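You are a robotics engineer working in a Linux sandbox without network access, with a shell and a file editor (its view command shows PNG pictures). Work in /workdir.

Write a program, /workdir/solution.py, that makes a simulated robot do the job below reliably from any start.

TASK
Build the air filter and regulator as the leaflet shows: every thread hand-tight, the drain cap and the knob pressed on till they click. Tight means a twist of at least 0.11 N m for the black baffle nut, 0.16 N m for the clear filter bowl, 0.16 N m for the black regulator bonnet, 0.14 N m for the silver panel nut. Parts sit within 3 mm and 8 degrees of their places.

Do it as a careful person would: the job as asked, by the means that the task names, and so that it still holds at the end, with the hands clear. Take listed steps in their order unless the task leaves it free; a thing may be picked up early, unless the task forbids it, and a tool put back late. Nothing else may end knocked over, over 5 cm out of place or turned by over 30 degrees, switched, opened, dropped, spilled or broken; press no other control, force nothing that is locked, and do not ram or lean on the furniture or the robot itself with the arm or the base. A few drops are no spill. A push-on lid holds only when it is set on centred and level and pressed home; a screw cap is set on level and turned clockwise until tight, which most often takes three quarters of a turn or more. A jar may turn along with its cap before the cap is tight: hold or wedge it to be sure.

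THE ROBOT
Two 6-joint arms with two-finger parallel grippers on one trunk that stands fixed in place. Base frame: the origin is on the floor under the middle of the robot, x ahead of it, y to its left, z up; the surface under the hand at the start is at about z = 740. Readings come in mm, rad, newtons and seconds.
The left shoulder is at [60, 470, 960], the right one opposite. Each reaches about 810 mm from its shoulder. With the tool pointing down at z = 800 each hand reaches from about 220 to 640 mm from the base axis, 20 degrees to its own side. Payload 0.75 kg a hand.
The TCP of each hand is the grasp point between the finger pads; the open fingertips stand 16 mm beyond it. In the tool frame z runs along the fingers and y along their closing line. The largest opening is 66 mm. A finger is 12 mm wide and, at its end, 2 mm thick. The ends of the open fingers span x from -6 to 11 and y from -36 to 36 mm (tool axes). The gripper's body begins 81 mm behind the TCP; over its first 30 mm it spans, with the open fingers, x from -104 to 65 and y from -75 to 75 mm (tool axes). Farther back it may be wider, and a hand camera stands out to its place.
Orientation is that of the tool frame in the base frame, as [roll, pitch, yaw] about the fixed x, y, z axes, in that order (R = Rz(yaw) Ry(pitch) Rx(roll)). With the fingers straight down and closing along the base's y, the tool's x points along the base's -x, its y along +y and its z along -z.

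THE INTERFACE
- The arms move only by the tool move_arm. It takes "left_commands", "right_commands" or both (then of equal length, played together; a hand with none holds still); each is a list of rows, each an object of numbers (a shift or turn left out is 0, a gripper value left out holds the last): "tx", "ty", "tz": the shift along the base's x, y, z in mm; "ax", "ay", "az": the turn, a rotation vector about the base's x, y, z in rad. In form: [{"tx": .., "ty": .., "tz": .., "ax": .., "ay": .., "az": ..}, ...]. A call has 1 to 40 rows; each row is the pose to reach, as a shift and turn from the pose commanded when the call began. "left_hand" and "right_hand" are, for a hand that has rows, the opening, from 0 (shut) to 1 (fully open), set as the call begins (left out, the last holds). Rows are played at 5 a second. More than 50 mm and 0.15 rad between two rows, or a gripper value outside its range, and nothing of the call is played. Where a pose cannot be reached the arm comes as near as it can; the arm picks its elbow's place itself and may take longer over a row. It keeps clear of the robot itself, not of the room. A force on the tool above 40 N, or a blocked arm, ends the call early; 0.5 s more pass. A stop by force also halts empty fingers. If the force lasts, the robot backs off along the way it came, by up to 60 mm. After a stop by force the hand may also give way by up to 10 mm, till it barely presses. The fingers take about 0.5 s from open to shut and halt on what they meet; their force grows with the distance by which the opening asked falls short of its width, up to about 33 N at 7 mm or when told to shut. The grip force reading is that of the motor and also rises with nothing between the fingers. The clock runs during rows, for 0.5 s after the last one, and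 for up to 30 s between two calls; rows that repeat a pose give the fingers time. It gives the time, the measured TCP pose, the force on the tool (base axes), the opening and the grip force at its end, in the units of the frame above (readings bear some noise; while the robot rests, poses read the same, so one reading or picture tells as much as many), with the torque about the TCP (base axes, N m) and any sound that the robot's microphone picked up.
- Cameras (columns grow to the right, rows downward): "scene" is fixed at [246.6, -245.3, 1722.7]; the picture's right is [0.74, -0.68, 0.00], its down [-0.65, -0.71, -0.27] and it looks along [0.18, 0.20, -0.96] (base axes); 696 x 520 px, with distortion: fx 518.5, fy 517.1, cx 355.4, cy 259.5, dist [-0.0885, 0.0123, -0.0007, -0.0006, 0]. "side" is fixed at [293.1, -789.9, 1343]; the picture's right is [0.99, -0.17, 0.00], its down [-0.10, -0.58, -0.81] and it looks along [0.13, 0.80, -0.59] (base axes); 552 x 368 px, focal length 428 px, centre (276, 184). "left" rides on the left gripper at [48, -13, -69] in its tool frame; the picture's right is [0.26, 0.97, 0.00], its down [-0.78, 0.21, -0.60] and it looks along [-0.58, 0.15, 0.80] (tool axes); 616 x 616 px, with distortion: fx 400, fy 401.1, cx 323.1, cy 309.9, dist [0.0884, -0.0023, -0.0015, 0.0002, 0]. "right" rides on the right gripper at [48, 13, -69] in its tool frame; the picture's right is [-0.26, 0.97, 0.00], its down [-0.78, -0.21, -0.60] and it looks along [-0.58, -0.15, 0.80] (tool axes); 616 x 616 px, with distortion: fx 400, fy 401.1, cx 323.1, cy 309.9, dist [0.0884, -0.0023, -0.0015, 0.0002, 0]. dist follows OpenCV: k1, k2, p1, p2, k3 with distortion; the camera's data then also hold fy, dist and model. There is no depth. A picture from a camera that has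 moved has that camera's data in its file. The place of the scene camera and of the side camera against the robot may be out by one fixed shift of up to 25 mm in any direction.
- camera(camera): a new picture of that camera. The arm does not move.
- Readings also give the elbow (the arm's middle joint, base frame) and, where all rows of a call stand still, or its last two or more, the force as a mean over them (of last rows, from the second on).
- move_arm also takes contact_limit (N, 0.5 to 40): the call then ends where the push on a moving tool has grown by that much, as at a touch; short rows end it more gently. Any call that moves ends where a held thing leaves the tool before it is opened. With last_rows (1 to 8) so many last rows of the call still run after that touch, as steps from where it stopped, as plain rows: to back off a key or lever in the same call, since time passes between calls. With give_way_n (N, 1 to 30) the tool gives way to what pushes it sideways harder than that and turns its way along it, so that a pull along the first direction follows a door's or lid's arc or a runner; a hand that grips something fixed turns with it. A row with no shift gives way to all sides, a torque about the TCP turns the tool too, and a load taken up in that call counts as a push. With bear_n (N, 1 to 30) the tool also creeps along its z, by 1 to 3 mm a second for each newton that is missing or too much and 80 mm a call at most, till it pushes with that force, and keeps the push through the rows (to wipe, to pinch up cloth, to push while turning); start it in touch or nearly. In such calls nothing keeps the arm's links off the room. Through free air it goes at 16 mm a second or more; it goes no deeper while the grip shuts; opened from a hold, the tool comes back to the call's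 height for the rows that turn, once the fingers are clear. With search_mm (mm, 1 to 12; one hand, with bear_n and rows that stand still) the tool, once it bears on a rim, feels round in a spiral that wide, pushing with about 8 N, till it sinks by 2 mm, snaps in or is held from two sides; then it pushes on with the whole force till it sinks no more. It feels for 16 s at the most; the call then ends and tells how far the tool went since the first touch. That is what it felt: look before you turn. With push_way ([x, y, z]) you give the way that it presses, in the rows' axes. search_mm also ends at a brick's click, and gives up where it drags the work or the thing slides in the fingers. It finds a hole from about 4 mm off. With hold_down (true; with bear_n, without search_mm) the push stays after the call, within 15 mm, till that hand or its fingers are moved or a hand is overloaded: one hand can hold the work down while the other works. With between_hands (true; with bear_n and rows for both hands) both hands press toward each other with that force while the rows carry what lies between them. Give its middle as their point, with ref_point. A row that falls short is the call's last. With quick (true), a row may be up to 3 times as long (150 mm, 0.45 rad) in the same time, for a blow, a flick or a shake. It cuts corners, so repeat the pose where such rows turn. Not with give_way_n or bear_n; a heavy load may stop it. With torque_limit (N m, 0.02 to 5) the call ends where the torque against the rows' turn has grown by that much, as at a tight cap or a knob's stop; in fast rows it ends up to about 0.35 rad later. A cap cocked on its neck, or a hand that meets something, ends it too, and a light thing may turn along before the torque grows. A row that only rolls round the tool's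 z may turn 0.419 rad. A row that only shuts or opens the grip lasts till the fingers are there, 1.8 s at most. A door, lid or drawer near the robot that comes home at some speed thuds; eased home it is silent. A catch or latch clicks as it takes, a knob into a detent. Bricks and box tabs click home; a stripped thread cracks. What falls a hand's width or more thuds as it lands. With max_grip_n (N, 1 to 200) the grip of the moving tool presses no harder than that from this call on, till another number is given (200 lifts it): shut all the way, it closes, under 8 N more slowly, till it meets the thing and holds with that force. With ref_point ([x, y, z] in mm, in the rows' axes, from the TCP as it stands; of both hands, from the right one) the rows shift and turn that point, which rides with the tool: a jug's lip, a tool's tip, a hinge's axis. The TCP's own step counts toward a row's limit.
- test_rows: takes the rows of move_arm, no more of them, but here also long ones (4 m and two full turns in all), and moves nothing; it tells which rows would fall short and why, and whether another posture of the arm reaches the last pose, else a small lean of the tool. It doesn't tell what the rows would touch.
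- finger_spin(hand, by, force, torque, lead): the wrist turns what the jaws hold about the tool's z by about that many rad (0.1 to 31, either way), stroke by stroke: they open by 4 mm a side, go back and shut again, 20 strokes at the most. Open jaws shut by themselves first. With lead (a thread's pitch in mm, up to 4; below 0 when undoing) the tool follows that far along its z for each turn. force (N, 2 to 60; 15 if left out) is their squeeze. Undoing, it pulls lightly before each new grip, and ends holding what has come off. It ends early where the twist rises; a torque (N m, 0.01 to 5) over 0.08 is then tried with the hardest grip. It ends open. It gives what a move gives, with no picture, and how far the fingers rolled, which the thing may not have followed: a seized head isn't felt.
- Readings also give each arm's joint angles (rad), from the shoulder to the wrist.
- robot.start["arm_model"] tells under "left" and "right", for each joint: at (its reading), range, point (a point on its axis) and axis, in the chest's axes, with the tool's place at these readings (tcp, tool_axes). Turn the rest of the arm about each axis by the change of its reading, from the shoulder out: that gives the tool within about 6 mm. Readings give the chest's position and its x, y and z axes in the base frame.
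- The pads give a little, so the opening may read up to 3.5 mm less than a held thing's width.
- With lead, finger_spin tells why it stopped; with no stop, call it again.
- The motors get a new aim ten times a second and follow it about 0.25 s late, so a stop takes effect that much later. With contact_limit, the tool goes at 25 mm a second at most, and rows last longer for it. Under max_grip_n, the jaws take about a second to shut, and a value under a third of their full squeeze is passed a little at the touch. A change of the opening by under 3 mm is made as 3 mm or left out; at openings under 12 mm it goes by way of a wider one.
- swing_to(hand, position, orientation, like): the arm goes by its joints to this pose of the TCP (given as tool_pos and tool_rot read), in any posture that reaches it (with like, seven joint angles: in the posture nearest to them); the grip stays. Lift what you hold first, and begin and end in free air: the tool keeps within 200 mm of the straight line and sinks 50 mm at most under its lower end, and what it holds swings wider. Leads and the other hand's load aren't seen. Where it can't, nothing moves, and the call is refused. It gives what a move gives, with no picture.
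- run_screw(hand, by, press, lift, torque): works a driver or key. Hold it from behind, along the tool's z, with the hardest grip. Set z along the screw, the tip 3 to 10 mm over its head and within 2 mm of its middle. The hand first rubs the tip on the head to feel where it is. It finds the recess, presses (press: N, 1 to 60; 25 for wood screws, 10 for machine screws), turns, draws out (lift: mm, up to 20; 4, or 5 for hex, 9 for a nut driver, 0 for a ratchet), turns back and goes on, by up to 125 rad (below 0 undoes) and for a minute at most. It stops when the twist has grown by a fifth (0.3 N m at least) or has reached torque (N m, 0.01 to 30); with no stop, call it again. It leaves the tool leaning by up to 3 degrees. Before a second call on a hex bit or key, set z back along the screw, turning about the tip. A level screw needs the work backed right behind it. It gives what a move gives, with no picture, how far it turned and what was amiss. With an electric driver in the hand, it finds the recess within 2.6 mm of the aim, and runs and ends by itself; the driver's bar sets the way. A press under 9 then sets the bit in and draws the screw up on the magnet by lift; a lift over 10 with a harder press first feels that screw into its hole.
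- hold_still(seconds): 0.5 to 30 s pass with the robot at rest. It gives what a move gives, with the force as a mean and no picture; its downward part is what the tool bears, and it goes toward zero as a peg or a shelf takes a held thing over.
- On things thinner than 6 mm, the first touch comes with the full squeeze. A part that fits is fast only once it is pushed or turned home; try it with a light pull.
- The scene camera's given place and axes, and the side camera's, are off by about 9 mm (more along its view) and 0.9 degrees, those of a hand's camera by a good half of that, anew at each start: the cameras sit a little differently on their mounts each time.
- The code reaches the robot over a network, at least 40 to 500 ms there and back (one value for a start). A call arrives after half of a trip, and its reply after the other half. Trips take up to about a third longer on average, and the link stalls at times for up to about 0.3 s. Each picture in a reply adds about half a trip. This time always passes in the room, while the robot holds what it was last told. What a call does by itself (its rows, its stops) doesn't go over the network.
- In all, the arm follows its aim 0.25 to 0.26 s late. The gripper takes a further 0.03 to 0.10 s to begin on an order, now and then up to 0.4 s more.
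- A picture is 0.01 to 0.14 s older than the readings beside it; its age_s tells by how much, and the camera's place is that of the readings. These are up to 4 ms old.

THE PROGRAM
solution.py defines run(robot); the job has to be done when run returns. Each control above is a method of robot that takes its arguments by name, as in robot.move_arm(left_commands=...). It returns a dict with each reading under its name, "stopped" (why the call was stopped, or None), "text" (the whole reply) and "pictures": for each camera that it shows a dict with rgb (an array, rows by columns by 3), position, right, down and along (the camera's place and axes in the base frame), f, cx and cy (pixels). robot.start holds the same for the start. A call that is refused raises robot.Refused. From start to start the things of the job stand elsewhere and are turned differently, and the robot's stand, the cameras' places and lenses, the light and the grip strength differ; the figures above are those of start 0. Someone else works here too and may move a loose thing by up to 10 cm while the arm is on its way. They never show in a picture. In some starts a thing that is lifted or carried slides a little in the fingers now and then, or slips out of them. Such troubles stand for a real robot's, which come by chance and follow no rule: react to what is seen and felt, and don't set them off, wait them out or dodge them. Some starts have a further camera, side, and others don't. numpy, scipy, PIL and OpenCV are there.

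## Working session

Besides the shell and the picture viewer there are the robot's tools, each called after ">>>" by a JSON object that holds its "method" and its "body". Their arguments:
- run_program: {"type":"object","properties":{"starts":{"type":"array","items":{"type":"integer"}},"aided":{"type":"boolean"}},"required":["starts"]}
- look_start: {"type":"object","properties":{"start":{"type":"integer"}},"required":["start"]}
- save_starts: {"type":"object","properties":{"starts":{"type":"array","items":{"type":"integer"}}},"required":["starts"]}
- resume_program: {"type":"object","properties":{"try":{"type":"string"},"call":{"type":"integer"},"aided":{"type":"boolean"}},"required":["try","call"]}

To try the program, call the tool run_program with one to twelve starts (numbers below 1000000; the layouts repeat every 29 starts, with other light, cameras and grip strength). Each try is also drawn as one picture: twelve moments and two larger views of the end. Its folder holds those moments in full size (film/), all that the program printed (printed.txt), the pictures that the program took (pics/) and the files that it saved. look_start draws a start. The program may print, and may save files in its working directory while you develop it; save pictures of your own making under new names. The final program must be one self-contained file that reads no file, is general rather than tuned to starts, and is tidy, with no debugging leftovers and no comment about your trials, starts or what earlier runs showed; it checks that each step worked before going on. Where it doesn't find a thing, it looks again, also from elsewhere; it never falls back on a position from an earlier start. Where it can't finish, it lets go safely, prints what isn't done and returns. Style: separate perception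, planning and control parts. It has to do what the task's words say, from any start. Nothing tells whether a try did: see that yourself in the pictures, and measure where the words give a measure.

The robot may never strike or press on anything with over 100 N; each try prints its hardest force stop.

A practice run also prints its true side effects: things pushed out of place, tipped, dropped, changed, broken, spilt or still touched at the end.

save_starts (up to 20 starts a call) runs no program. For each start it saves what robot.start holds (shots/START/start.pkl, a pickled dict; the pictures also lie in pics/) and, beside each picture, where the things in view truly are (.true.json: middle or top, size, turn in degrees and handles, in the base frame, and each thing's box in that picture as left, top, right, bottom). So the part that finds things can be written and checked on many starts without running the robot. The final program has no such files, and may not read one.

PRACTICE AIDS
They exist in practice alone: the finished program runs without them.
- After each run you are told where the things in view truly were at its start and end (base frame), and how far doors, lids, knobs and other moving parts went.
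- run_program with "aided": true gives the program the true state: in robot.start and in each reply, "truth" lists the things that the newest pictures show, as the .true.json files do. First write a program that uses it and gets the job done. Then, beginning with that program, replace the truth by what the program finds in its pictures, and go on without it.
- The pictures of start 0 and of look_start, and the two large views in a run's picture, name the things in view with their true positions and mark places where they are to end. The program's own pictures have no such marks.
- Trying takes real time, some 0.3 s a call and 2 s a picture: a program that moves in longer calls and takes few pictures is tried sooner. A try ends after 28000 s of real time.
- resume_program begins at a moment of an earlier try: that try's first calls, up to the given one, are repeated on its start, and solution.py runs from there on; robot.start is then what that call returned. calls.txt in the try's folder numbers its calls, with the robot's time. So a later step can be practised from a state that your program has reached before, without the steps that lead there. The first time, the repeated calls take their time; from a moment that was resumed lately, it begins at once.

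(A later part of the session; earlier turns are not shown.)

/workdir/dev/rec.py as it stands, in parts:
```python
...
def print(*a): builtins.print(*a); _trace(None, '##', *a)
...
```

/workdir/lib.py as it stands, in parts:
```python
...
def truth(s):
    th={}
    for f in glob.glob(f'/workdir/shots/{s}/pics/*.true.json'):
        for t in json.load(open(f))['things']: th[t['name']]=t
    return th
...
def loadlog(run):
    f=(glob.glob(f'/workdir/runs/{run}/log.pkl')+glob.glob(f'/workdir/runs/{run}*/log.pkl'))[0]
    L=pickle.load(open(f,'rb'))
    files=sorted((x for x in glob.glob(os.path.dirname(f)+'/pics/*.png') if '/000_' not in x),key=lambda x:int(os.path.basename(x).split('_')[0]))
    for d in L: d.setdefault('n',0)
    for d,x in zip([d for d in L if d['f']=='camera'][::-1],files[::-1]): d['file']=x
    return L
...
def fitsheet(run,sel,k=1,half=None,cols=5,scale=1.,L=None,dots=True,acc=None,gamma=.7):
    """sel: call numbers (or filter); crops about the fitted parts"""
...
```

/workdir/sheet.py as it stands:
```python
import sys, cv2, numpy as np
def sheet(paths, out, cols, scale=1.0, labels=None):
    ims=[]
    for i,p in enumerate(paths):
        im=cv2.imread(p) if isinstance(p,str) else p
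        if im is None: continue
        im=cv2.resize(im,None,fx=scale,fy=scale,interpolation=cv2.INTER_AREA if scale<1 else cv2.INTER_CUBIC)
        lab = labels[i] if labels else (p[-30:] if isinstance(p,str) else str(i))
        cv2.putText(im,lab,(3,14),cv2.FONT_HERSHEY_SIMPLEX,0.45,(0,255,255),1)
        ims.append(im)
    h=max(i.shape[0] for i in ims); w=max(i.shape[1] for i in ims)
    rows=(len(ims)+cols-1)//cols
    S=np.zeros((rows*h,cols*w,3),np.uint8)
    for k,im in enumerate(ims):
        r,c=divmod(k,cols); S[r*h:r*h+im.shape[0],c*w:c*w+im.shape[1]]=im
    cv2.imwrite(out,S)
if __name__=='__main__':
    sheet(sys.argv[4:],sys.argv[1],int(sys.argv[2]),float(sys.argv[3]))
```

```bash
cd /workdir && cat tr.sh; cat mk.sh; cat dev/full.py; cat dev/rec.py; cat lib.py | head -120
```

```text
#!/bin/sh
# tr.sh run_start from to  (checks or call numbers with n)
grep -v " miss " runs/$1/trace.txt | awk -v a="$2" -v b="$3" '(a ~ /^n/){ if ($1>=substr(a,2)+0 && $1<=b+0) print; next } $2=="CHECK"&&$3==a{p=1} $2=="CHECK"&&$3==b{p=0} p&&$2!="CHECK"' | sed -E 's/ +/ /g; s/\[ /[/g; s/\.0([], ])/\1/g; s/(black|silver|clear|regulator|filter|small|white|steel|green|bronze|orange|blue|red) //g' | cut -c1-${W:-130}
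#!/bin/sh
# usage: sh mk.sh dev/eN.py
cat src/*.py dev/rec.py "$@" > solution.py
RESUME=None
def go(job): job.work()


# ---- dev only ----
import pickle, time, re, glob
np.set_printoptions(suppress=True, linewidth=200, precision=1)
class Rec:
    """records all calls"""
    def __init__(s, robot): s._r = robot; s.start = robot.start; s.Refused = robot.Refused; s.log = [dict(f='start', k={}, r=s._slim(robot.start, True))]; s.note = {}; s.base = 0; s.checks = {}
    def _slim(s, r, keep=False):
        d = dict(r); d['pictures'] = {c: {**p, 'rgb': cv2.imencode('.png', p['rgb'])[1] if keep else None} for c, p in r.get('pictures', {}).items()}
        return d
    def n(s): return s.base + len(s.log) - 1
    def __getattr__(s, f):
        def call(**k):
            r = getattr(s._r, f)(**k); s.log.append(dict(f=f, k=k, r=s._slim(r), note=dict(s.note), n=s.n() + 1, fits=[]))
            odd = [l for l in r['text'].split('\n') if not re.match(r'(left|right)(_| joints allow)|time_s|chest|truth|stops so far', l) and l.strip()] if f != 'camera' else []
            if r.get('stopped') or odd: print('!!', s.n(), f, (' | '.join(odd) or r.get('stopped')).replace('; the commanded pose is now the measured one', ' [reset]')[:300])
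            return r
        return call
    def save(s): pickle.dump(s.log, open('log.pkl', 'wb')); pickle.dump(s.checks, open('checks.pkl', 'wb'))
def truth_pose(t, kind):
    a, b = np.radians(t['yaw']), np.radians(t['tilt'])
    up = np.array([np.cos(a) * np.sin(b), np.sin(a) * np.sin(b), np.cos(b)])
    return pointing(np.array(t['centre']) - up * kind.height / 2, up)
def _fmt(x):
    if isinstance(x, Grasp): return '%s h%.0f/w%.0f/r%.0f t%.0f s%.0f c%.0f' % (x.hand, x.hold.height, x.hold.width, x.hold.room, *np.degrees([x.tilt, x.spin, x.cant]))
    if isinstance(x, np.ndarray) and x.shape == (6,): x = x * np.repeat([1, 57.3], 3)
    return str(np.round(x, 1)) if isinstance(x, (float, np.floating)) else str(x)
import builtins
def _trace(self, *a): builtins.print(REC[0].n(), *map(_fmt, a), file=open('trace.txt', 'a'))
def print(*a): builtins.print(*a); _trace(None, '##', *a)
Job.trace = _trace
Arm.trace = lambda self, d: _trace(self, ' miss', self.hand, d)
REC = []
_fit = Scene.fit
def _logged_fit(self, hand, picture, link):
    cam = self.hands[hand].camera; before = link.seen_from(cam); s = _fit(self, hand, picture, link)
    if REC and 'fits' in REC[0].log[-1]:
        f = EdgeFit(picture, link.shapes, self.blockers(hand, link)); pose = before if s is None else s.pose
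        REC[0].log[-1]['fits'].append(dict(name=link.kind.name if isinstance(link, Part) else 'body' if link is self.body else 'mat', mat=self.mat.pose, hand=hand, mat_colours={h: m.mat_colour for h, m in self.hands.items()}, before=before, pose=pose, doubt=self.belief.doubt(cam, link),
            support=s and s.support, surprise=s and s.surprise, px=picture.project(apply(pose, f.outline(pose)[:, 0])).astype(np.float32),
            camera=cam.pose, parts=[p.pose.astype(np.float32) if p.known else None for p in self.parts], body=self.body.pose, tools={h: (m.tool.pose, m.opening) for h, m in self.hands.items()}))
    return s
Scene.fit = _logged_fit
def get_state(job):
    B = job.scene.belief; ix = {id(l): i for i, l in enumerate(B.links)}
    plain = lambda o, skip=(): {k: v for k, v in vars(o).items() if isinstance(v, (bool, int, float, str, np.ndarray, type(None))) and k not in skip}
    return pickle.loads(pickle.dumps(dict(cov=B.covariance, links=[(ix.get(id(l.parent)), plain(l, ('parent',))) for l in B.links],
        hands={h: plain(m) for h, m in job.scene.hands.items()}, arms={h: (plain(a, ('held',)), ix.get(id(a.held)), a.grasp and __import__('dataclasses').astuple(a.grasp)) for h, a in job.arms.items()})))
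def set_state(job, st):
    B = job.scene.belief; B.covariance = st['cov']
    for l, (p, d) in zip(B.links, st['links']): l.parent = None if p is None else B.links[p]; vars(l).update(d)
    for h, m in job.scene.hands.items(): vars(m).update(st['hands'][h]); m.tool.shapes = finger_shapes(round(m.opening, 1))
    for h, a in job.arms.items():
        a.adrift = False; vars(a).update(st['arms'][h][0])
        i = st['arms'][h][1]; a.held = None if i is None else B.links[i]
        g = st['arms'][h][2] if len(st['arms'][h]) > 2 else None; a.grasp = g and Grasp(g[0], Hold(*g[1]), *g[2:])
def check(job, name):
    r = job.robot; r.checks[name] = (r.n(), get_state(job), r.first); job.trace('CHECK', name)
def begin(robot, resume=None):
    robot = Rec(robot); robot.first = robot.log[0]['r']
    if resume:
        n, st, first = pickle.load(open(glob.glob('/workdir/runs/%s*/checks.pkl' % resume[0])[0], 'rb'))[resume[1]]
        now = robot.start; robot.first = first
        robot.start = {**first, 'pictures': {c: {**p, 'rgb': cv2.imdecode(p['rgb'], -1)} for c, p in first['pictures'].items()}}
    job = Job(robot); REC[:] = [robot, job]
    if resume:
        set_state(job, st); robot.base = n
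        if 'left_tool_pos' in now:
            print('resumed', [np.abs(difference(read_pose(now, h), job.scene.hands[h].read)).max().round(2) for h in HANDS]); job.scene.follow(now)
    return job
def _tz(self, kind):
    for d in self.robot.log[:-6:-1]:
        for t in d['r'].get('truth', []):
            if t['name'] == kind.name: return 'TRUE %s y%d t%d' % (np.round(apply(inverse(self.scene.body.pose), t['centre']) - kind.axis - UP * kind.height / 2, 0).tolist(), t['yaw'], t['tilt'])
Job.tz = _tz
Job.check = lambda self, name: check(self, name)
def _off(self, part):
    pose = part.seen_from(self.scene.body)
    return np.r_[pose[:3, 3] - part.kind.axis, np.degrees(pose[:2, 2])]
Job.off = _off
def _found(self, parts, finds):
    T = {t['name']: t for d in self.robot.log for t in d['r'].get('truth', [])}; out = []
    for p in parts:
        m = max([f.merit for f in sorted_out(finds, 0.1) if f.rest.kind is p.kind], default=0)
        e = np.linalg.norm(p.middle - T[p.kind.name]['centre']) if p.known and p.kind.name in T else -1
        if len(parts) == 1 or m < .35 or e > 8: out.append('%s %.2f e%.0f' % (p.kind.name, m, e))
    return ', '.join(out)
Job.found = _found
def run(robot):
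    job = begin(robot, RESUME); t0, c0 = time.time(), time.process_time()
    try: go(job)
    except Setback as e: print('SETBACK', e)
    finally: job.robot.save(); print('calls', job.robot.n(), 'real %.0f cpu %.0f MB %d' % (time.time() - t0, time.process_time() - c0, __import__('resource').getrusage(0).ru_maxrss / 1000))
def go_on(job):
    def build():
        for count, part in enumerate(job.scene.parts, 1):
            if not part.home: job.check(count - 1); job.persist(part.kind.name, job.mount, job.scene.parts[:count])
            if count >= LAST: break
    job.build = build; job.work()
LAST = 16
import glob as _g, json, pickle, glob, time, sys, os
for _f in sorted(_g.glob('/workdir/src/*.py')): exec(compile(open(_f).read(),_f,'exec'))
sys.path.insert(0,'/workdir')
from sheet import sheet
np.set_printoptions(suppress=True,linewidth=200,precision=2)
def truth(s):
    th={}
    for f in glob.glob(f'/workdir/shots/{s}/pics/*.true.json'):
        for t in json.load(open(f))['things']: th[t['name']]=t
    return th
def start(s): return pickle.load(open(f'/workdir/shots/{s}/start.pkl','rb'))
def draw(pic,uv,k=1,col=(0,255,255),box=None,gamma=0.7,im=None):
    if box is None: box=(0,0,pic.rgb.shape[1],pic.rgb.shape[0])
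    if im is None:
        a=np.pad(pic.rgb,((400,400),(400,400),(0,0)))[box[1]+400:box[3]+400,box[0]+400:box[2]+400,::-1]
        im=cv2.resize((255*(a/255.)**gamma).astype('u1'),None,fx=k,fy=k,interpolation=cv2.INTER_CUBIC)
    for u,v in np.asarray(uv).reshape(-1,2):
        if abs(u)<5000 and abs(v)<5000: cv2.circle(im,(int(round(((u-box[0]+.5)*k-.5)*16)),int(round(((v-box[1]+.5)*k-.5)*16))),10 if k<2 else 16,col,-1,cv2.LINE_AA,4)
    return im
def loadlog(run):
    f=(glob.glob(f'/workdir/runs/{run}/log.pkl')+glob.glob(f'/workdir/runs/{run}*/log.pkl'))[0]
    L=pickle.load(open(f,'rb'))
    files=sorted((x for x in glob.glob(os.path.dirname(f)+'/pics/*.png') if '/000_' not in x),key=lambda x:int(os.path.basename(x).split('_')[0]))
    for d in L: d.setdefault('n',0)
    for d,x in zip([d for d in L if d['f']=='camera'][::-1],files[::-1]): d['file']=x
    return L
def picof(d,cam=None):
    cam=cam or d['k']['camera']; p=dict(d['r']['pictures'][cam])
    p['rgb']=cv2.imread(d['file'])[...,::-1].copy(); return Picture(p)
def wire(pic,T,corners,im,k=1,col=(0,255,255)):
    c=np.asarray(corners,float)
    for i in range(len(c)):
        for j in range(i):
            if (np.abs(c[i]-c[j])>1e-6).sum()==1:
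                P=pic.project(apply(T,np.linspace(c[i],c[j],8)))
                cv2.polylines(im,[np.rint((P+.5)*k).astype(np.int32)],False,col,1,cv2.LINE_AA)
    return im
def box_corners(low, high): return np.array(list(product(*zip(low, high))), float)
def truth_pose(t, kind):
    a, b = np.radians(t['yaw']), np.radians(t['tilt'])
    up = np.array([np.cos(a) * np.sin(b), np.sin(a) * np.sin(b), np.cos(b)])
    return pointing(np.array(t['centre']) - up * kind.height / 2, up)
def fitsheet(run,sel,k=1,half=None,cols=5,scale=1.,L=None,dots=True,acc=None,gamma=.7):
    """sel: call numbers (or filter); crops about the fitted parts"""
    L=L or loadlog(run); ims,lab=acc or ([],[]); last={}
    for d in L:
        if d['f']!='camera': continue
        last[d['k']['camera']]=d; d['own']=[]
        for f in d['fits']:
            h=hand_of(f); last[h]['own'].append(f)
    for d in L:
        if d['f']!='camera' or not (sel(d) if callable(sel) else d['n'] in sel): continue
        h=d['k']['camera']; pic=picof(d); F=[f for f in d['own'] if f['name'] not in('body','mat')]; box=None
        if half and F: c=pic.project(F[-1]['pose'][:3,3] if not len(F[-1]['px']) else np.r_[0,0,1.]).astype(int) if not len(F[-1]['px']) else F[-1]['px'].mean(0).astype(int); box=(c[0]-half,c[1]-half,c[0]+half,c[1]+half)
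        elif half: continue
        im=draw(pic,[],k,box=box,gamma=gamma)
        for f in d['own'] if dots else (): im=draw(pic,f['px'],k,(0,255,255) if f['name'] in('body','mat') else (0,0,255),box,im=im)
        ims.append(im); lab.append('%d%s '%(d['n'],h[0])+' '.join('%s %.2f/%.0f'%(f['name'].split()[-1][:4],f['support'] or 0,f['surprise'] or 0) for f in d['own'] if f['name']!='mat'))
    sheet(ims,'/workdir/v/a.png',cols,scale,lab)
def survey_views(s,run='012'):
    L=pickle.load(open('/workdir/runs/%s_start%d/log.pkl'%(run,s),'rb')); V=[]
    for d in L:
        if d['f']=='camera' and d['k']['camera']!='scene' and d.get('fits'):
            h=d['k']['camera']; p=dict(d['r']['pictures'][h]); p['rgb']=cv2.imdecode(p['rgb'],-1); f=d['fits'][0]
            cam=f['body']@inverse(f['pose']); fix=cam@inverse(f['camera'])
            V.append(dict(n=d['n'],hand=h,pic=Picture(p),camera=cam,body=f['body'],support=f['support'],tools={k:((fix if k==h else np.eye(4))@t,o) for k,(t,o) in f['tools'].items()}))
    return V
class _L:
    def __init__(s,**k): vars(s).update(k)
def view_scene(v,s=None):
    sc=Scene(start(0)); sc.mat.put(None,v.get('mat',v['body']),0); sc.body.put(sc.mat,inverse(sc.mat.pose)@v['body'],0)
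    for h,m in sc.hands.items():
        t,o=v['tools'][h]; m.tool.put(None,t,0); m.tool.shapes=finger_shapes(round(o,1))
        if h==v['hand']: m.camera.put(None,v['camera'],0)
    return sc
def scene_of(d,unknown=()):
    """the scene as believed at a camera call (after its body fit)"""
    f=d['fits'][0]; h=d['k']['camera']
    ok=f['name']=='body' and f['support'] and f['support']>.6
    cam=f['body']@inverse(f['pose']) if ok else f['camera']; fix=cam@inverse(f['camera'])
    sc=view_scene(dict(hand=h,camera=cam,body=f['body'],mat=f.get('mat',f['body']),tools={k:((fix if k==h else np.eye(4))@t,o) for k,(t,o) in f['tools'].items()}))
    for i,(p,T) in enumerate(zip(sc.parts,f['parts'])):
        if T is not None and i not in unknown: p.lies(sc.body,inverse(f['body'])@T.astype(float),np.ones(6)*.01)
    return sc
def joint_log(L):
    """per move: n, hand, aims [rows+1,6], angles before, after, call"""
    out=[]; cmd={}; prev={}
    for d in L:
        r,k=d['r'],d['k']
        if d['f']=='swing_to': cmd[k['hand']]=frame(k['position'],Rotation.from_euler('xyz',k['orientation']).as_matrix())
        if d['f']=='move_arm':
            for h in HANDS:
                if h+'_commands' not in k or h not in cmd: continue
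                if r['stopped'] or 'out of reach' in r['text']: del cmd[h]; continue
                R=np.array([list(x.values()) for x in k[h+'_commands']]); A=joints_for(h,np.array([cmd[h]]+[nudged(cmd[h],x) for x in R])); cmd[h]=nudged(cmd[h],R[-1])
                out.append((d['n'],h,A,prev.get(h),joints_for(h,read_pose(r,h)),d))
        if 'left_tool_pos' in r: prev={h:joints_for(h,read_pose(r,h)) for h in HANDS}
    return out
def hand_of(f): return f.get('hand') or min(HANDS,key=lambda h:np.linalg.norm(apply(f['tools'][h][0],[48,0,-69])-f['camera'][:3,3]))
def mat_colours(L):
    M={}
    for d in L[:14]:
        if d['f']=='camera' and d['k']['camera']!='scene' and d['k']['camera'] not in M: M[d['k']['camera']]=Clutter(scene_of(d),d['k']['camera'],picof(d)).mat_colour
    return M
def pair_scene(L,n,M):
    """scene and pictures of the two camera calls ending at n"""
    D={d['n']:d for d in L}; F=D[n]['fits']; f=F[-1]
    sc=view_scene(dict(hand=None,body=f['body'],mat=f.get('mat',f['body']),tools=f['tools']))
    for g in F:
        sc.hands[hand_of(g)].camera.put(None,g['camera'] if g['name']!='body' else g['body']@inverse(g['pose']),0)
    for p,T in zip(sc.parts,f['parts']):
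        if T is not None: p.lies(sc.body,inverse(f['body'])@T.astype(float),np.ones(6)*.01)
    for h in HANDS: sc.hands[h].mat_colour=M[h]
    return sc,{D[k]['k']['camera']:picof(D[k]) for k in (n-1,n)}
```

```bash
cd /workdir && cat runs/039_start2/printed.txt | cut -c1-250 | head -40; W=220 sh tr.sh 039_start2 n0 400 | head -90
```

```text
!! 54 move_arm right hand out of reach, approached as far as the arm can: row 2 (row 2: joint 6 at its end (1 is at the shoulder); short by 8.0 mm and 0.0 rad)
Setback, small valve spring: the arm fell short
Setback, small valve spring: it is not where it was
!! 151 move_arm right hand out of reach, approached as far as the arm can: row 3 (row 3: joint 6 at its end (1 is at the shoulder); short by 10.0 mm and 0.017 rad)
Setback, small valve spring: the arm fell short
Setback, small valve spring: it is not where it was
!! 211 move_arm right hand out of reach, approached as far as the arm can: row 2 (row 2: joint 6 at its end (1 is at the shoulder); short by 6.0 mm and 0.0 rad)
Setback, small valve spring: the arm fell short
Setback, small valve spring: it is not where it was
!! 233 move_arm right hand out of reach, approached as far as the arm can: row 2 (row 2: the arm would meet the robot's body; short by 6.0 mm and 0.017 rad)
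Setback, small valve spring: the arm fell short
Setback, small valve spring: the fingers did not get hold of it
Setback, small valve spring: the fingers did not get hold of it
Stopped: gave up on: small valve spring
Not done: small valve spring, red bowl seal, brass poppet, white swirl vane, white valve seat, bronze filter element, black diaphragm, black baffle nut, green main spring, steel spring button, black regulator bonnet, clear filter bowl, silver panel n
calls 310 real 863 cpu 152 MB 398
42 found valve spring 0.23 e2
48 found valve spring 0.22 e2
48 carry valve spring False 14.1 right h18/w12/r14 t120 s0 c0 [-217. -150.7 -8. 57.3 -0.6]
54 ## !! 54 move_arm right hand out of reach, approached as far as the arm can: row 2 (row 2: joint 6 at its end (1 is at the shoulder); short by 8 mm and 0 rad)
54 ## Setback, valve spring: the arm fell short
58 CHECK 0
96 found valve spring 0.19 e22
96 carry valve spring True 2.6 right h18/w12/r14 t25 s50 c0 [-208.4 -154.4 1.4 -21.6 -20.3]
103 ## Setback, valve spring: it is not where it was
145 found valve spring 0.25 e2
145 carry valve spring False 14.7 right h18/w12/r14 t120 s0 c0 [-217.2 -150.8 -8. 57.3 -0.9]
151 ## !! 151 move_arm right hand out of reach, approached as far as the arm can: row 3 (row 3: joint 6 at its end (1 is at the shoulder); short by 10 mm and 0.017 rad)
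151 ## Setback, valve spring: the arm fell short
158 found valve spring 0.24 e8
158 carry valve spring True 3.2 right h18/w12/r14 t40 s30 c0 [-201.5 -152.8 -10.2 -40. -8.9]
163 ## Setback, valve spring: it is not where it was
204 found valve spring 0.21 e2
204 carry valve spring False 14.5 right h18/w12/r14 t120 s0 c0 [-217.2 -150.8 -7.9 57.3 -1.1]
211 ## !! 211 move_arm right hand out of reach, approached as far as the arm can: row 2 (row 2: joint 6 at its end (1 is at the shoulder); short by 6 mm and 0 rad)
211 ## Setback, valve spring: the arm fell short
218 found valve spring 0.23 e8
218 carry valve spring True 3 right h18/w12/r14 t35 s50 c0 [-201.8 -152.8 -10.3 -37. -8.7]
223 ## Setback, valve spring: it is not where it was
229 found valve spring 0.22 e2
229 carry valve spring False 15.2 right h18/w12/r14 t120 s0 c0 [-217. -150.8 -7.9 57.3 -0.7]
233 ## !! 233 move_arm right hand out of reach, approached as far as the arm can: row 2 (row 2: the arm would meet the robot's body; short by 6 mm and 0.017 rad)
233 ## Setback, valve spring: the arm fell short
274 found valve spring 0.15 e4
274 carry valve spring False 4.1 right h18/w12/r14 t100 s0 c0 [-217.5 -150.6 -8.4 55.1 -6.4]
286 pick right h18/w12/r14 t100 s5 c0 0.0
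286 ## Setback, valve spring: the fingers did not get hold of it
295 found valve spring 0.26 e9
295 carry valve spring True 3.2 right h18/w12/r14 t40 s30 c0 [-201.8 -148.4 -9.7 -40.5 -6.8]
307 pick right h18/w12/r14 t40 s10 c0 0.0
307 ## Setback, valve spring: the fingers did not get hold of it
307 ## Stopped: gave up on: valve spring
310 ## Not done: valve spring, bowl seal, brass poppet, swirl vane, valve seat, element, diaphragm, baffle nut, main spring, spring button, bonnet, bowl, panel nut, bowl guard, adjusting knob, drain cap
310 ## calls 310 real 863 cpu 152 MB 398
```

```bash
cd /workdir && cat > /tmp/a.py <<'E'
exec(open('lib.py').read())
L=loadlog('039_start2')
for d in L:
    if d['n'] in (51,52,53,54,151,233) :
        r=d['r']
        if 'right_joint angles' in r: print(d['n'],d['f'],r['right_tool_pos'],r['right_tool_rot'],r['right_joint angles'], [l for l in r['text'].split('\n') if 'allow' in l])
T=truth(2); print(T['small valve spring'])
fitsheet('039_start2',[48,50,52,53,96,102,103,158,163,281,283,295],k=1,cols=4,scale=.6,L=L)
E
python3 - < /tmp/a.py
```

```text
52 move_arm [274.2, -155.4, 776.1] [2.723, 0.361, 2.794] [1.121, 0.365, 0.0, 2.342, -1.703, 0.284, 3.028] ["right joints allow a turn about the tool's z of: [0.0, -1.047]"]
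54 move_arm [272.5, -157.2, 767.7] [2.742, 0.367, 2.82] [1.121, 0.389, 0.0, 2.342, -1.751, 0.284, 3.056] ["right joints allow a turn about the tool's z of: [0.0, -0.873]"]
151 move_arm [272.2, -157.8, 770.8] [2.742, 0.41, 2.818] [1.148, 0.389, 0.0, 2.347, -1.74, 0.337, 3.056] ["right joints allow a turn about the tool's z of: [0.0, 0.0]"]
233 move_arm [271.9, -157.3, 789.5] [2.704, 0.419, 2.805] [1.152, 0.325, 0.0, 2.372, -1.728, 0.342, 3.042] ["right joints allow a turn about the tool's z of: [0.0, 0.0]"]
{'name': 'small valve spring', 'centre': [284.0, -164.0, 746.0], 'size': [13.0, 13.0, 22.0], 'yaw': 89.0, 'tilt': 90, 'foot_top_z': [738.0, 754.0]}
```

View /workdir/v/a.png

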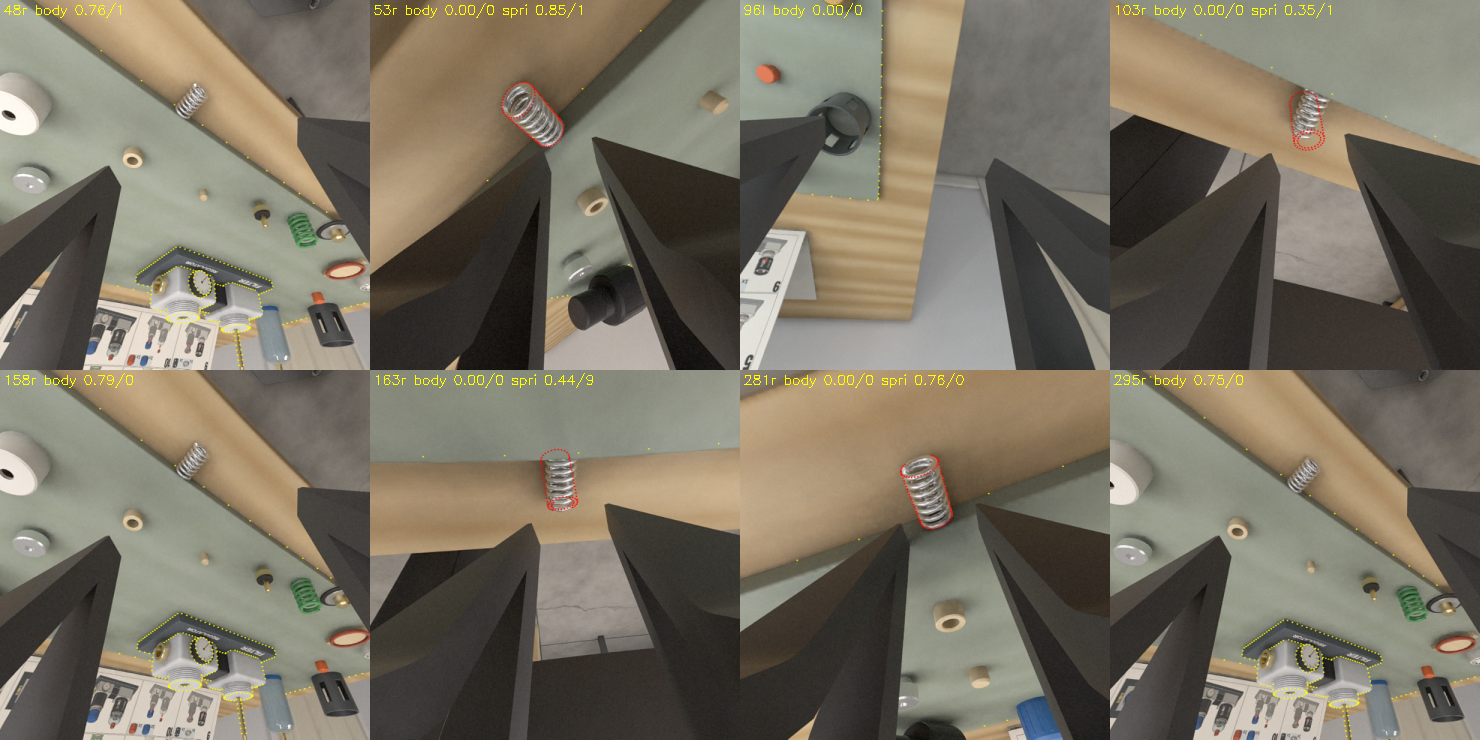

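```bash
cd /workdir && cat src/45_finding.py
```

```text
# =====================================================================================
# Perception: finding the parts that lie about. What differs from the bare mat and table is
# matched with each part's silhouette in the ways it can rest, then with its edges and colour.
# Poses are in the mat's frame. Colours are logarithms of red, green and blue, less the mat's.
# =====================================================================================

WOOD = np.array([0.28, 0.02, -0.21], np.float32)
GROUND = np.array([column for shape in [WORK_AREA, MAT, BODY_SHAPES[0], STANDS[0]]
                   for column in shape.columns(np.eye(4))])
LEANS = np.radians([18, 29, 40])


def paint(canvas, picture, shapes, pose, origin=(0, 0)):
    """Adds the silhouette of shapes that have this pose before the camera."""
    for lump in (lump for shape in shapes for lump in shape.lumps):
        points = apply(pose, lump)
        points = points[points[:, 2] > 4]
        if len(points) > 2:
            pixels = np.clip(picture.project(points) - origin, -3000, 3000)
            cv2.fillConvexPoly(canvas, cv2.convexHull(np.rint(pixels * 8).astype(np.int32)), 1, shift=3)
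    return canvas


@lru_cache(maxsize=None)
def disc(radius):
    return cv2.getStructuringElement(cv2.MORPH_ELLIPSE, (2 * radius + 1,) * 2)


def grown(mask, pixels):
    return cv2.dilate(mask.astype(np.uint8), disc(pixels)) > 0


def within(block, points):
    return ((points > block.low) & (points < block.high))[..., :2].all(-1)


def likeness(kind, colours):
    """From 0 to 1, how well colours go with a part."""
    own = np.array(kind.colours)
    change = colours[..., None, :] - own
    hue = change.std(-1) / (0.07 + 0.25 * own.std(-1))
    return np.exp(-(hue ** 2 + (change.mean(-1) / (0.7 if kind.shiny else 0.4)) ** 2) / 2).max(-1)


@dataclass
class Rest:
    """A way in which a part may lie: how it is turned, on what, and how sure that makes its pose."""
    kind: Kind
    rotation: np.ndarray
    ground: float
    spread: tuple
    leaning: bool = False
    askew: bool = False

    @cached_property
    def level(self):
        """The height of the part's middle."""
        return self.ground - ((self.kind.shape.rings - UP * self.kind.height / 2) @ self.rotation[2]).min()

    def along(self, eye, ray):
        middle = eye + ray * (self.level - eye[2]) / min(ray[2], -0.05)
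        return frame(middle - self.rotation[:, 2] * self.kind.height / 2, self.rotation)

    def odds(self, pose):
        """Near 1 for a pose that is usual, not sunk into the ground, and borne by it."""
        points = apply(pose, self.kind.shape.rings.reshape(-1, 3))
        outside = np.maximum(beside(GROUND, points), points[:, 2:] - GROUND[:, 6])
        if self.askew:
            return 0.65 * np.exp(-(max(-outside.min() - 1.5, 0) / 5) ** 2)
        if self.leaning:
            unborne = outside[:, 1].min() - 1
        else:
            unborne = beside(GROUND[GROUND[:, 6] == self.ground], apply(pose, UP * self.kind.height / 2)).min()
        return (1.0 if self.rotation[2, 2] > 0.7 else 0.8) * np.exp(-(max(-outside.min() - 1.5, unborne, 0) / 5) ** 2)


def rotations_at(tilt, step):
    """Rotations with this tilt whose axes are about a step apart."""
    return about_z(np.linspace(0, 2 * np.pi, int(2 * np.pi * np.sin(tilt) / step) + 1, False)) @ about_y(tilt)


def all_tilts(kind):
    return np.radians(np.arange(0, 91 if kind.reversible else 181, 18))


def rests_near(kind, point, tilts):
    """The ways in which a part may rest about here at these tilts, or with None propped up
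    anyhow, in lists of those that differ only a little."""
    around = point + about_z(np.arange(8) * np.pi / 4)[:, :, 0] * (10 + 0.3 * kind.height)
    grounds = np.where(beside(GROUND, np.vstack([around, point])) <= 0, GROUND[:, 6], -np.inf).max(1)
    grounds = np.unique(grounds[np.isfinite(grounds)])
    if tilts is None:
        for ground, tilt in product(grounds, all_tilts(kind)):
            yield [Rest(kind, rotation, ground, (3, 3, 2, 0.15, 0.15, 0.15), askew=True)
                   for rotation in rotations_at(tilt, 0.4)]
        return
    count = 24 if kind.height > 50 else 12
    for ground, tilt in product(grounds, tilts):
        if np.sin(tilt) < 0.01:
            yield [Rest(kind, about_y(tilt), ground, (3, 3, 0.6, 0.006, 0.006, 0))]
        else:
            yield [Rest(kind, about_z(heading) @ about_y(tilt), ground, (3, 3, 0.8, 0.04, 0.04, 0.17))
                   for heading in np.arange(count // 2 if kind.reversible else count) * 2 * np.pi / count]
    outward = (point - np.clip(point, MAT.low + kind.radius, MAT.high - kind.radius))[:2]
    if min(tilts, default=1) < 0.01 and max(kind.radius - 10, 0) < np.linalg.norm(outward) < 2 * kind.radius + 10:
        yield [Rest(kind, about_z(np.arctan2(*outward[::-1])) @ about_y(lean), WORK_AREA.high[2],
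                    (3, 3, 1.5, 0.12, 0.12, 0), leaning=True) for lean in LEANS]


@dataclass
class Find:
    rest: Rest
    pose: np.ndarray
    merit: float
    close: bool = False

    @property
    def middle(self):
        return apply(self.pose, UP * self.rest.kind.height / 2)

    def overlaps(self, other):
        mine, theirs = (np.array(find.rest.kind.shape.columns(find.pose)) for find in (self, other))
        return beside(mine, theirs).min() < 0 or beside(theirs, mine).min() < 0


class Clutter:
    """What a hand's picture shows besides the mat, the table and all that is known."""

    def __init__(self, scene, hand, picture):
        self.picture, camera = picture, scene.hands[hand].camera
        self.mat = scene.mat.seen_from(camera)
        self.blockers = scene.blockers(hand, None)
        size = picture.rgb.shape[:2]
        self.eye = inverse(self.mat)[:3, 3]
        self.rays = picture.rays(np.indices(size)[::-1].reshape(2, -1).T).reshape(*size, 3) @ self.mat[:3, :3]
        on_mat, on_table = (self.eye + self.rays * (self.eye[2] - top) / np.maximum(-self.rays[..., 2:], 1e-3)
                            for top in (MAT.high[2], WORK_AREA.high[2]))
        mat = within(MAT, on_mat)
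        wood = within(WORK_AREA, on_table) & ~mat & ~within(MAT, on_table)
        self.scale = picture.focal[0] / (self.eye[2] - MAT.high[2])

        model = scene.hands[hand]
        self.hidden = paint(np.zeros(size, np.uint8), picture, model.tool.shapes, model.tool.seen_from(camera)) > 0
        known = paint(np.zeros(size, np.uint8), picture, LEAFLET + STANDS[1:], self.mat)
        for shape, pose in self.blockers:
            paint(known, picture, [] if shape is MAT_CORE else [shape], pose)
        self.open = ~grown(known, 3) & (mat | within(WORK_AREA, on_table))
        margin = int(1.5 + 1.5 * self.scale)
        mat, wood = ~grown(~mat, margin), ~grown(~wood, margin)

        light = self.light(mat & self.open, wood & self.open)
        self.colour, self.mat_colour = picture.colours - light, np.median(light, axis=(0, 1))
        hue = WOOD - WOOD.mean()
        woodiness = np.where(mat | wood, wood, np.clip(self.colour @ hue / (hue @ hue), 0, 1)).astype(np.float32)
        oddness = self.oddness(self.colour - woodiness[..., None] * WOOD, np.where(mat, 0.045, 0.11), 0.65)
        self.odd = np.where(self.open, np.clip(oddness - 0.5, 0, 1), 0.5).astype(np.float32)

    @staticmethod
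    def oddness(change, tint, shade):
        """Over 1 where a change of colour is more than shade or grain can make."""
        brighter = change.mean(-1)
        hue = np.linalg.norm(change - brighter[..., None], axis=-1)
        return np.hypot(hue / (tint + 0.12 * np.abs(brighter)), brighter / np.where(brighter > 0, 0.27, shade))

    def light(self, mat, wood):
        """The colour that the mat would have at each pixel."""
        bare = (self.picture.colours - wood[..., None] * WOOD)[::4, ::4]
        ground = (mat | wood)[::4, ::4]
        light = np.median(bare[ground], axis=0) if ground.any() else np.zeros(3)
        for tint, span in ((0.16, 60), (0.1, 30), (0.07, 16)):
            weight = (ground & (self.oddness(bare - light, tint, 0.3) < 1.0)).astype(np.float32)
            blur = partial(cv2.GaussianBlur, ksize=(0, 0), sigmaX=span * self.scale / 4)
            light = (blur(bare * weight[..., None]) + 0.02 * light) / (blur(weight) + 0.02)[..., None]
        return cv2.resize(light.astype(np.float32), mat.shape[::-1])

    def shows(self, points, radius):
        """Whether each of these places is in clear and near view, with so much room round it."""
        points = apply(self.mat, points)
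        pixels = np.rint(self.picture.project(points)).astype(int)
        inside = self.picture.contains(pixels) & (points[:, 2] > 0) & (np.linalg.norm(points, axis=1) < 430)
        room = cv2.distanceTransform(np.pad(~self.hidden, 1).astype(np.uint8), cv2.DIST_L2, 3)
        pixels[~inside] = 0
        return inside & (room[pixels[:, 1], pixels[:, 0]] * points[:, 2] > radius * self.picture.focal[0])

    def patches(self):
        """The pixels (columns and rows) of each odd patch that is large enough for a part."""
        odd = cv2.medianBlur(self.odd, 5) > 0.5
        count, labels = cv2.connectedComponents(grown(odd, 2).astype(np.uint8))
        pixels, labels = np.argwhere(odd)[:, ::-1], labels[odd]
        patches = (pixels[labels == label] for label in range(1, count))
        return [patch for patch in patches if len(patch) > 25 * self.scale ** 2]

    def silhouette(self, kind, pose):
        """A part's silhouette with a border, and the pixel at which the middle of that is."""
        seen = self.mat @ pose
        middle = apply(seen, UP * kind.height / 2)
        pixel = np.rint(self.picture.project(middle)).astype(int)
        half = int(min(np.abs(self.picture.project(apply(seen, kind.shape.rings)) - pixel).max() * 1.1, 330)) + 4
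        canvas = np.zeros((2 * half + 1,) * 2, np.uint8)
        return paint(canvas, self.picture, [kind.shape], seen, pixel - half), pixel

    @staticmethod
    def around(image, low, high, fill):
        """The part of an image from one pixel to another, filled out where it has none."""
        size = np.array(image.shape[1::-1])
        first, last = np.clip(low, 0, size), np.clip(high + 1, 0, size)
        part = np.full((*(high + 1 - low)[::-1], *image.shape[2:]), fill, image.dtype)
        if (last > first).all():
            (a, b), (c, d) = first - low, last - low
            part[b:d, a:c] = image[first[1]:last[1], first[0]:last[0]]
        return part

    @staticmethod
    def rims(inside, fineness=30):
        """A band within a silhouette's edge, and one outside it."""
        width = max(3, len(inside) // fineness)
        return (inside - cv2.erode(inside, disc(width)),
                cv2.dilate(inside, disc(width + 1)) - cv2.dilate(inside, disc(1)))

    def match(self, rest, low, high):
        """Where between two pixels a part's rim best has odd pixels inside it and plain ones outside."""
        middle = (low + high) // 2
        inside, _ = self.silhouette(rest.kind, rest.along(self.eye, self.rays[middle[1], middle[0]]))
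        inner, outer = (band.astype(np.float32) / max(int(band.sum()), 1) for band in self.rims(inside, 16))
        half = len(inside) // 2
        merits = cv2.matchTemplate(self.around(self.odd, low - half, high + half, 0.5), inner - outer, cv2.TM_CCORR)
        row, column = np.unravel_index(merits.argmax(), merits.shape)
        return Find(rest, rest.along(self.eye, self.rays[low[1] + row, low[0] + column]), float(merits.max()))

    def looks_like(self, kind, pose):
        """How much the pixels in and round a part's silhouette speak for it."""
        inside, pixel = self.silhouette(kind, pose)
        odd, open_, colour = (self.around(image, pixel - len(inside) // 2, pixel + len(inside) // 2, 0)
                              for image in (self.odd, self.open, self.colour))
        inner, outer = (odd[(band > 0) & open_] for band in self.rims(inside))
        weights = cv2.erode(inside, disc(1)) * open_ * odd ** 2
        if min(len(inner), len(outer), weights.sum()) < 8:
            return 0.0
        shown = len(inner) / self.rims(inside)[0].sum()
        return float(np.sqrt(max(inner.mean() - outer.mean(), 0) * shown)
                     * likeness(kind, np.average(colour, (0, 1), weights)))

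    def confirmed(self, find):
        """The find with its pose fitted to the edges, and a merit that counts them too."""
        rest, axes = find.rest, np.kron(np.eye(2), self.mat[:3, :3])
        sighting = EdgeFit(self.picture, [rest.kind.shape], self.blockers).best(
            self.mat @ find.pose, axes @ np.diag(np.square(rest.spread)) @ axes.T)
        if sighting is None:
            return Find(rest, find.pose, 0.0)
        pose = inverse(self.mat) @ sighting.pose
        edges = max(sighting.merit / np.sqrt(rest.kind.crisp) - 0.35, 0) / 0.5 * (1 - np.exp(-sighting.samples / 30))
        return Find(rest, pose, self.looks_like(rest.kind, pose) * edges * rest.odds(pose))

    def finds_at(self, patch, kind, tilts):
        low, high = patch.min(0), patch.max(0)
        ray = self.rays[tuple((low + high)[::-1] // 2)]
        point = self.eye + ray * (min(kind.radius, kind.height / 2) - 8 - self.eye[2]) / min(ray[2], -0.05)
        radius = kind.radius * self.picture.focal[0] / np.linalg.norm(point - self.eye)
        if (likeness(kind, self.colour[patch[:, 1], patch[:, 0]]) > 0.2).sum() > 0.45 * radius ** 2:
            for rests in rests_near(kind, point, tilts):
                find = max((self.match(rest, low, high) for rest in rests), key=lambda find: find.merit)
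                if find.merit > 0.12 and self.looks_like(kind, find.pose) * find.rest.odds(find.pose) > 0.18:
                    yield self.confirmed(find)

    def finds(self, kinds, closely=None):
        """All that may be one of these parts, or with closely all near that spot. Away from
        it, odd ways to lie are tried only where standing explains little."""
        finds, near, thorough = [], [], closely is not None
        for patch in self.patches():
            if thorough:
                spot = apply(self.mat, closely)
                apart = np.linalg.norm(patch - self.picture.project(spot), axis=1).min()
                if apart * spot[2] > 25 * self.picture.focal[0]:
                    continue
            standing = [find for kind in kinds for find in self.finds_at(patch, kind, kind.rests[:1])]
            best = max(standing, key=lambda find: find.merit, default=None)
            finds += standing
            if (thorough or best is None or best.merit < 0.5
                    or self.silhouette(best.rest.kind, best.pose)[0].sum() < 0.6 * len(patch)):
                finds += [find for kind in kinds for find in self.finds_at(patch, kind, kind.rests[1:])]
            near.append(patch)
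        if thorough and len(kinds) == 1 and not any(find.merit > 0.45 for find in finds):
            finds += [find for patch in near for find in self.finds_at(patch, kinds[0], None)]
        return finds


def sorted_out(finds, least):
    """The best finds such that no part is found twice and no two in the same place."""
    chosen = []
    for find in sorted(finds, key=lambda find: -find.merit):
        if find.merit > least and not any(find.rest.kind is other.rest.kind or find.overlaps(other) for other in chosen):
            chosen.append(find)
    return chosen


class Hunt:
    """Finds a part in any pose on or about the body, where two pictures agree on its edges and colour."""

    CELL = 36
    GRID = np.array(list(product(np.linspace(-CELL / 2, CELL / 2, 13), repeat=3)))

    def __init__(self, scene, part, pictures):
        self.scene, self.part, self.kind, self.pictures = scene, part, part.kind, pictures
        self.bodies = {hand: scene.body.seen_from(scene.hands[hand].camera) for hand in pictures}
        self.alike = {hand: cv2.GaussianBlur(np.minimum(2 * likeness(
            self.kind, picture.colours - scene.hands[hand].mat_colour), 1), (0, 0), 1.5)
            for hand, picture in pictures.items()}

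    def promise(self, hand, pose, shifts):
        """How much a picture speaks for a pose that is moved by each of these shifts."""
        picture, seen = self.pictures[hand], self.bodies[hand] @ pose
        fit = EdgeFit(picture, [self.kind.shape])
        outline = fit.outline(seen)
        if len(outline) < fit.FEWEST_SAMPLES:
            return np.zeros(len(shifts))
        pixels, normals, _ = fit.linearised(outline[::len(outline) // 70 + 1], seen)
        middle = apply(seen, UP * self.kind.height / 2)
        moves = (picture.project(middle + shifts @ self.bodies[hand][:3, :3].T) - picture.project(middle))[:, None]
        surface = (picture.project(apply(seen, self.kind.shape.surface[::7])) + moves).astype(np.float32)
        colour = cv2.remap(self.alike[hand], surface[..., 0], surface[..., 1], cv2.INTER_NEAREST).mean(1)
        return picture.edge_likeness(pixels + moves, normals, 3).mean(1) * np.minimum(colour, 0.6)

    def leads(self, middle):
        """The best place in a cell for each way that the part may be turned."""
        for rotation in np.vstack([rotations_at(tilt, 0.33) for tilt in all_tilts(self.kind)]):
            pose = frame(middle - rotation[:, 2] * self.kind.height / 2, rotation)
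            promise = np.prod([self.promise(hand, pose, self.GRID) for hand in self.pictures], 0)
            yield promise.max(), shifted(pose, self.GRID[promise.argmax()])

    def fitted(self, pose):
        """The pose fitted to each picture in turn, and how well the worst bears it out."""
        merits, doubt = {}, np.diag(np.repeat([2.5, 0.13], 3) ** 2)
        for hand, picture in 2 * list(self.pictures.items()):
            body, axes = self.bodies[hand], np.kron(np.eye(2), self.bodies[hand][:3, :3])
            self.part.lies(self.scene.body, pose, np.zeros(6))
            fit = EdgeFit(picture, [self.kind.shape], self.scene.blockers(hand, self.part), sample_gap=3)
            sighting = fit.best(body @ pose, axes @ doubt @ axes.T)
            if sighting is None:
                return 0.0, pose
            pose = inverse(body) @ sighting.pose
            doubt = np.linalg.inv(np.linalg.inv(doubt) + 0.3 * axes.T @ sighting.information @ axes)
            merits[hand] = (sighting.merit / self.kind.crisp * (1 - np.exp(-sighting.samples / 20))
                            * min(2 * self.scene.colour_fits(hand, picture, self.part), 1))
        return min(merits.values()), pose

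    def best(self, cells):
        """The part's likeliest pose with its middle in one of these cells, in the body's frame, if any is likely."""
        leads = sorted((lead for cell in cells for lead in self.leads(cell)), key=lambda lead: -lead[0])
        poses = [pose for _, pose in leads[:6 + len(cells)]]
        upright = frame(UP * self.kind.height, about_y(np.pi))
        poses += [pose @ upright for pose in poses if pose[2, 2] < -0.7]
        merit, pose = max(map(self.fitted, poses), key=lambda fit: fit[0] + 0.08 * (fit[1][2, 2] > 0.7))
        return pose if merit > 0.45 else None

    @classmethod
    def cells_over(cls, kind):
        low = kind.seat + kind.height / 2 - 4
        return [kind.axis + UP * (height + cls.CELL / 2)
                for height in np.arange(low, kind.entry + kind.reach, cls.CELL)]

    @classmethod
    def cells_on_body(cls, kind):
        """Those in which a part may rest on the plate or a block, or lean on them."""
        columns = np.array([column for shape in BODY_SHAPES[:4] for column in shape.columns(np.eye(4))])
        spots = cls.CELL * np.array(list(product(np.arange(-1.5, 2), np.arange(-2.5, 3), [0])))
        return [spot + UP * (top + max(kind.radius, 14)) for spot, gaps in zip(spots, beside(columns, spots))
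                for top, near in ((columns[0, 6], gaps[1:3].min() > -8), (columns[1, 6], gaps[1:].min() < 12)) if near]
```

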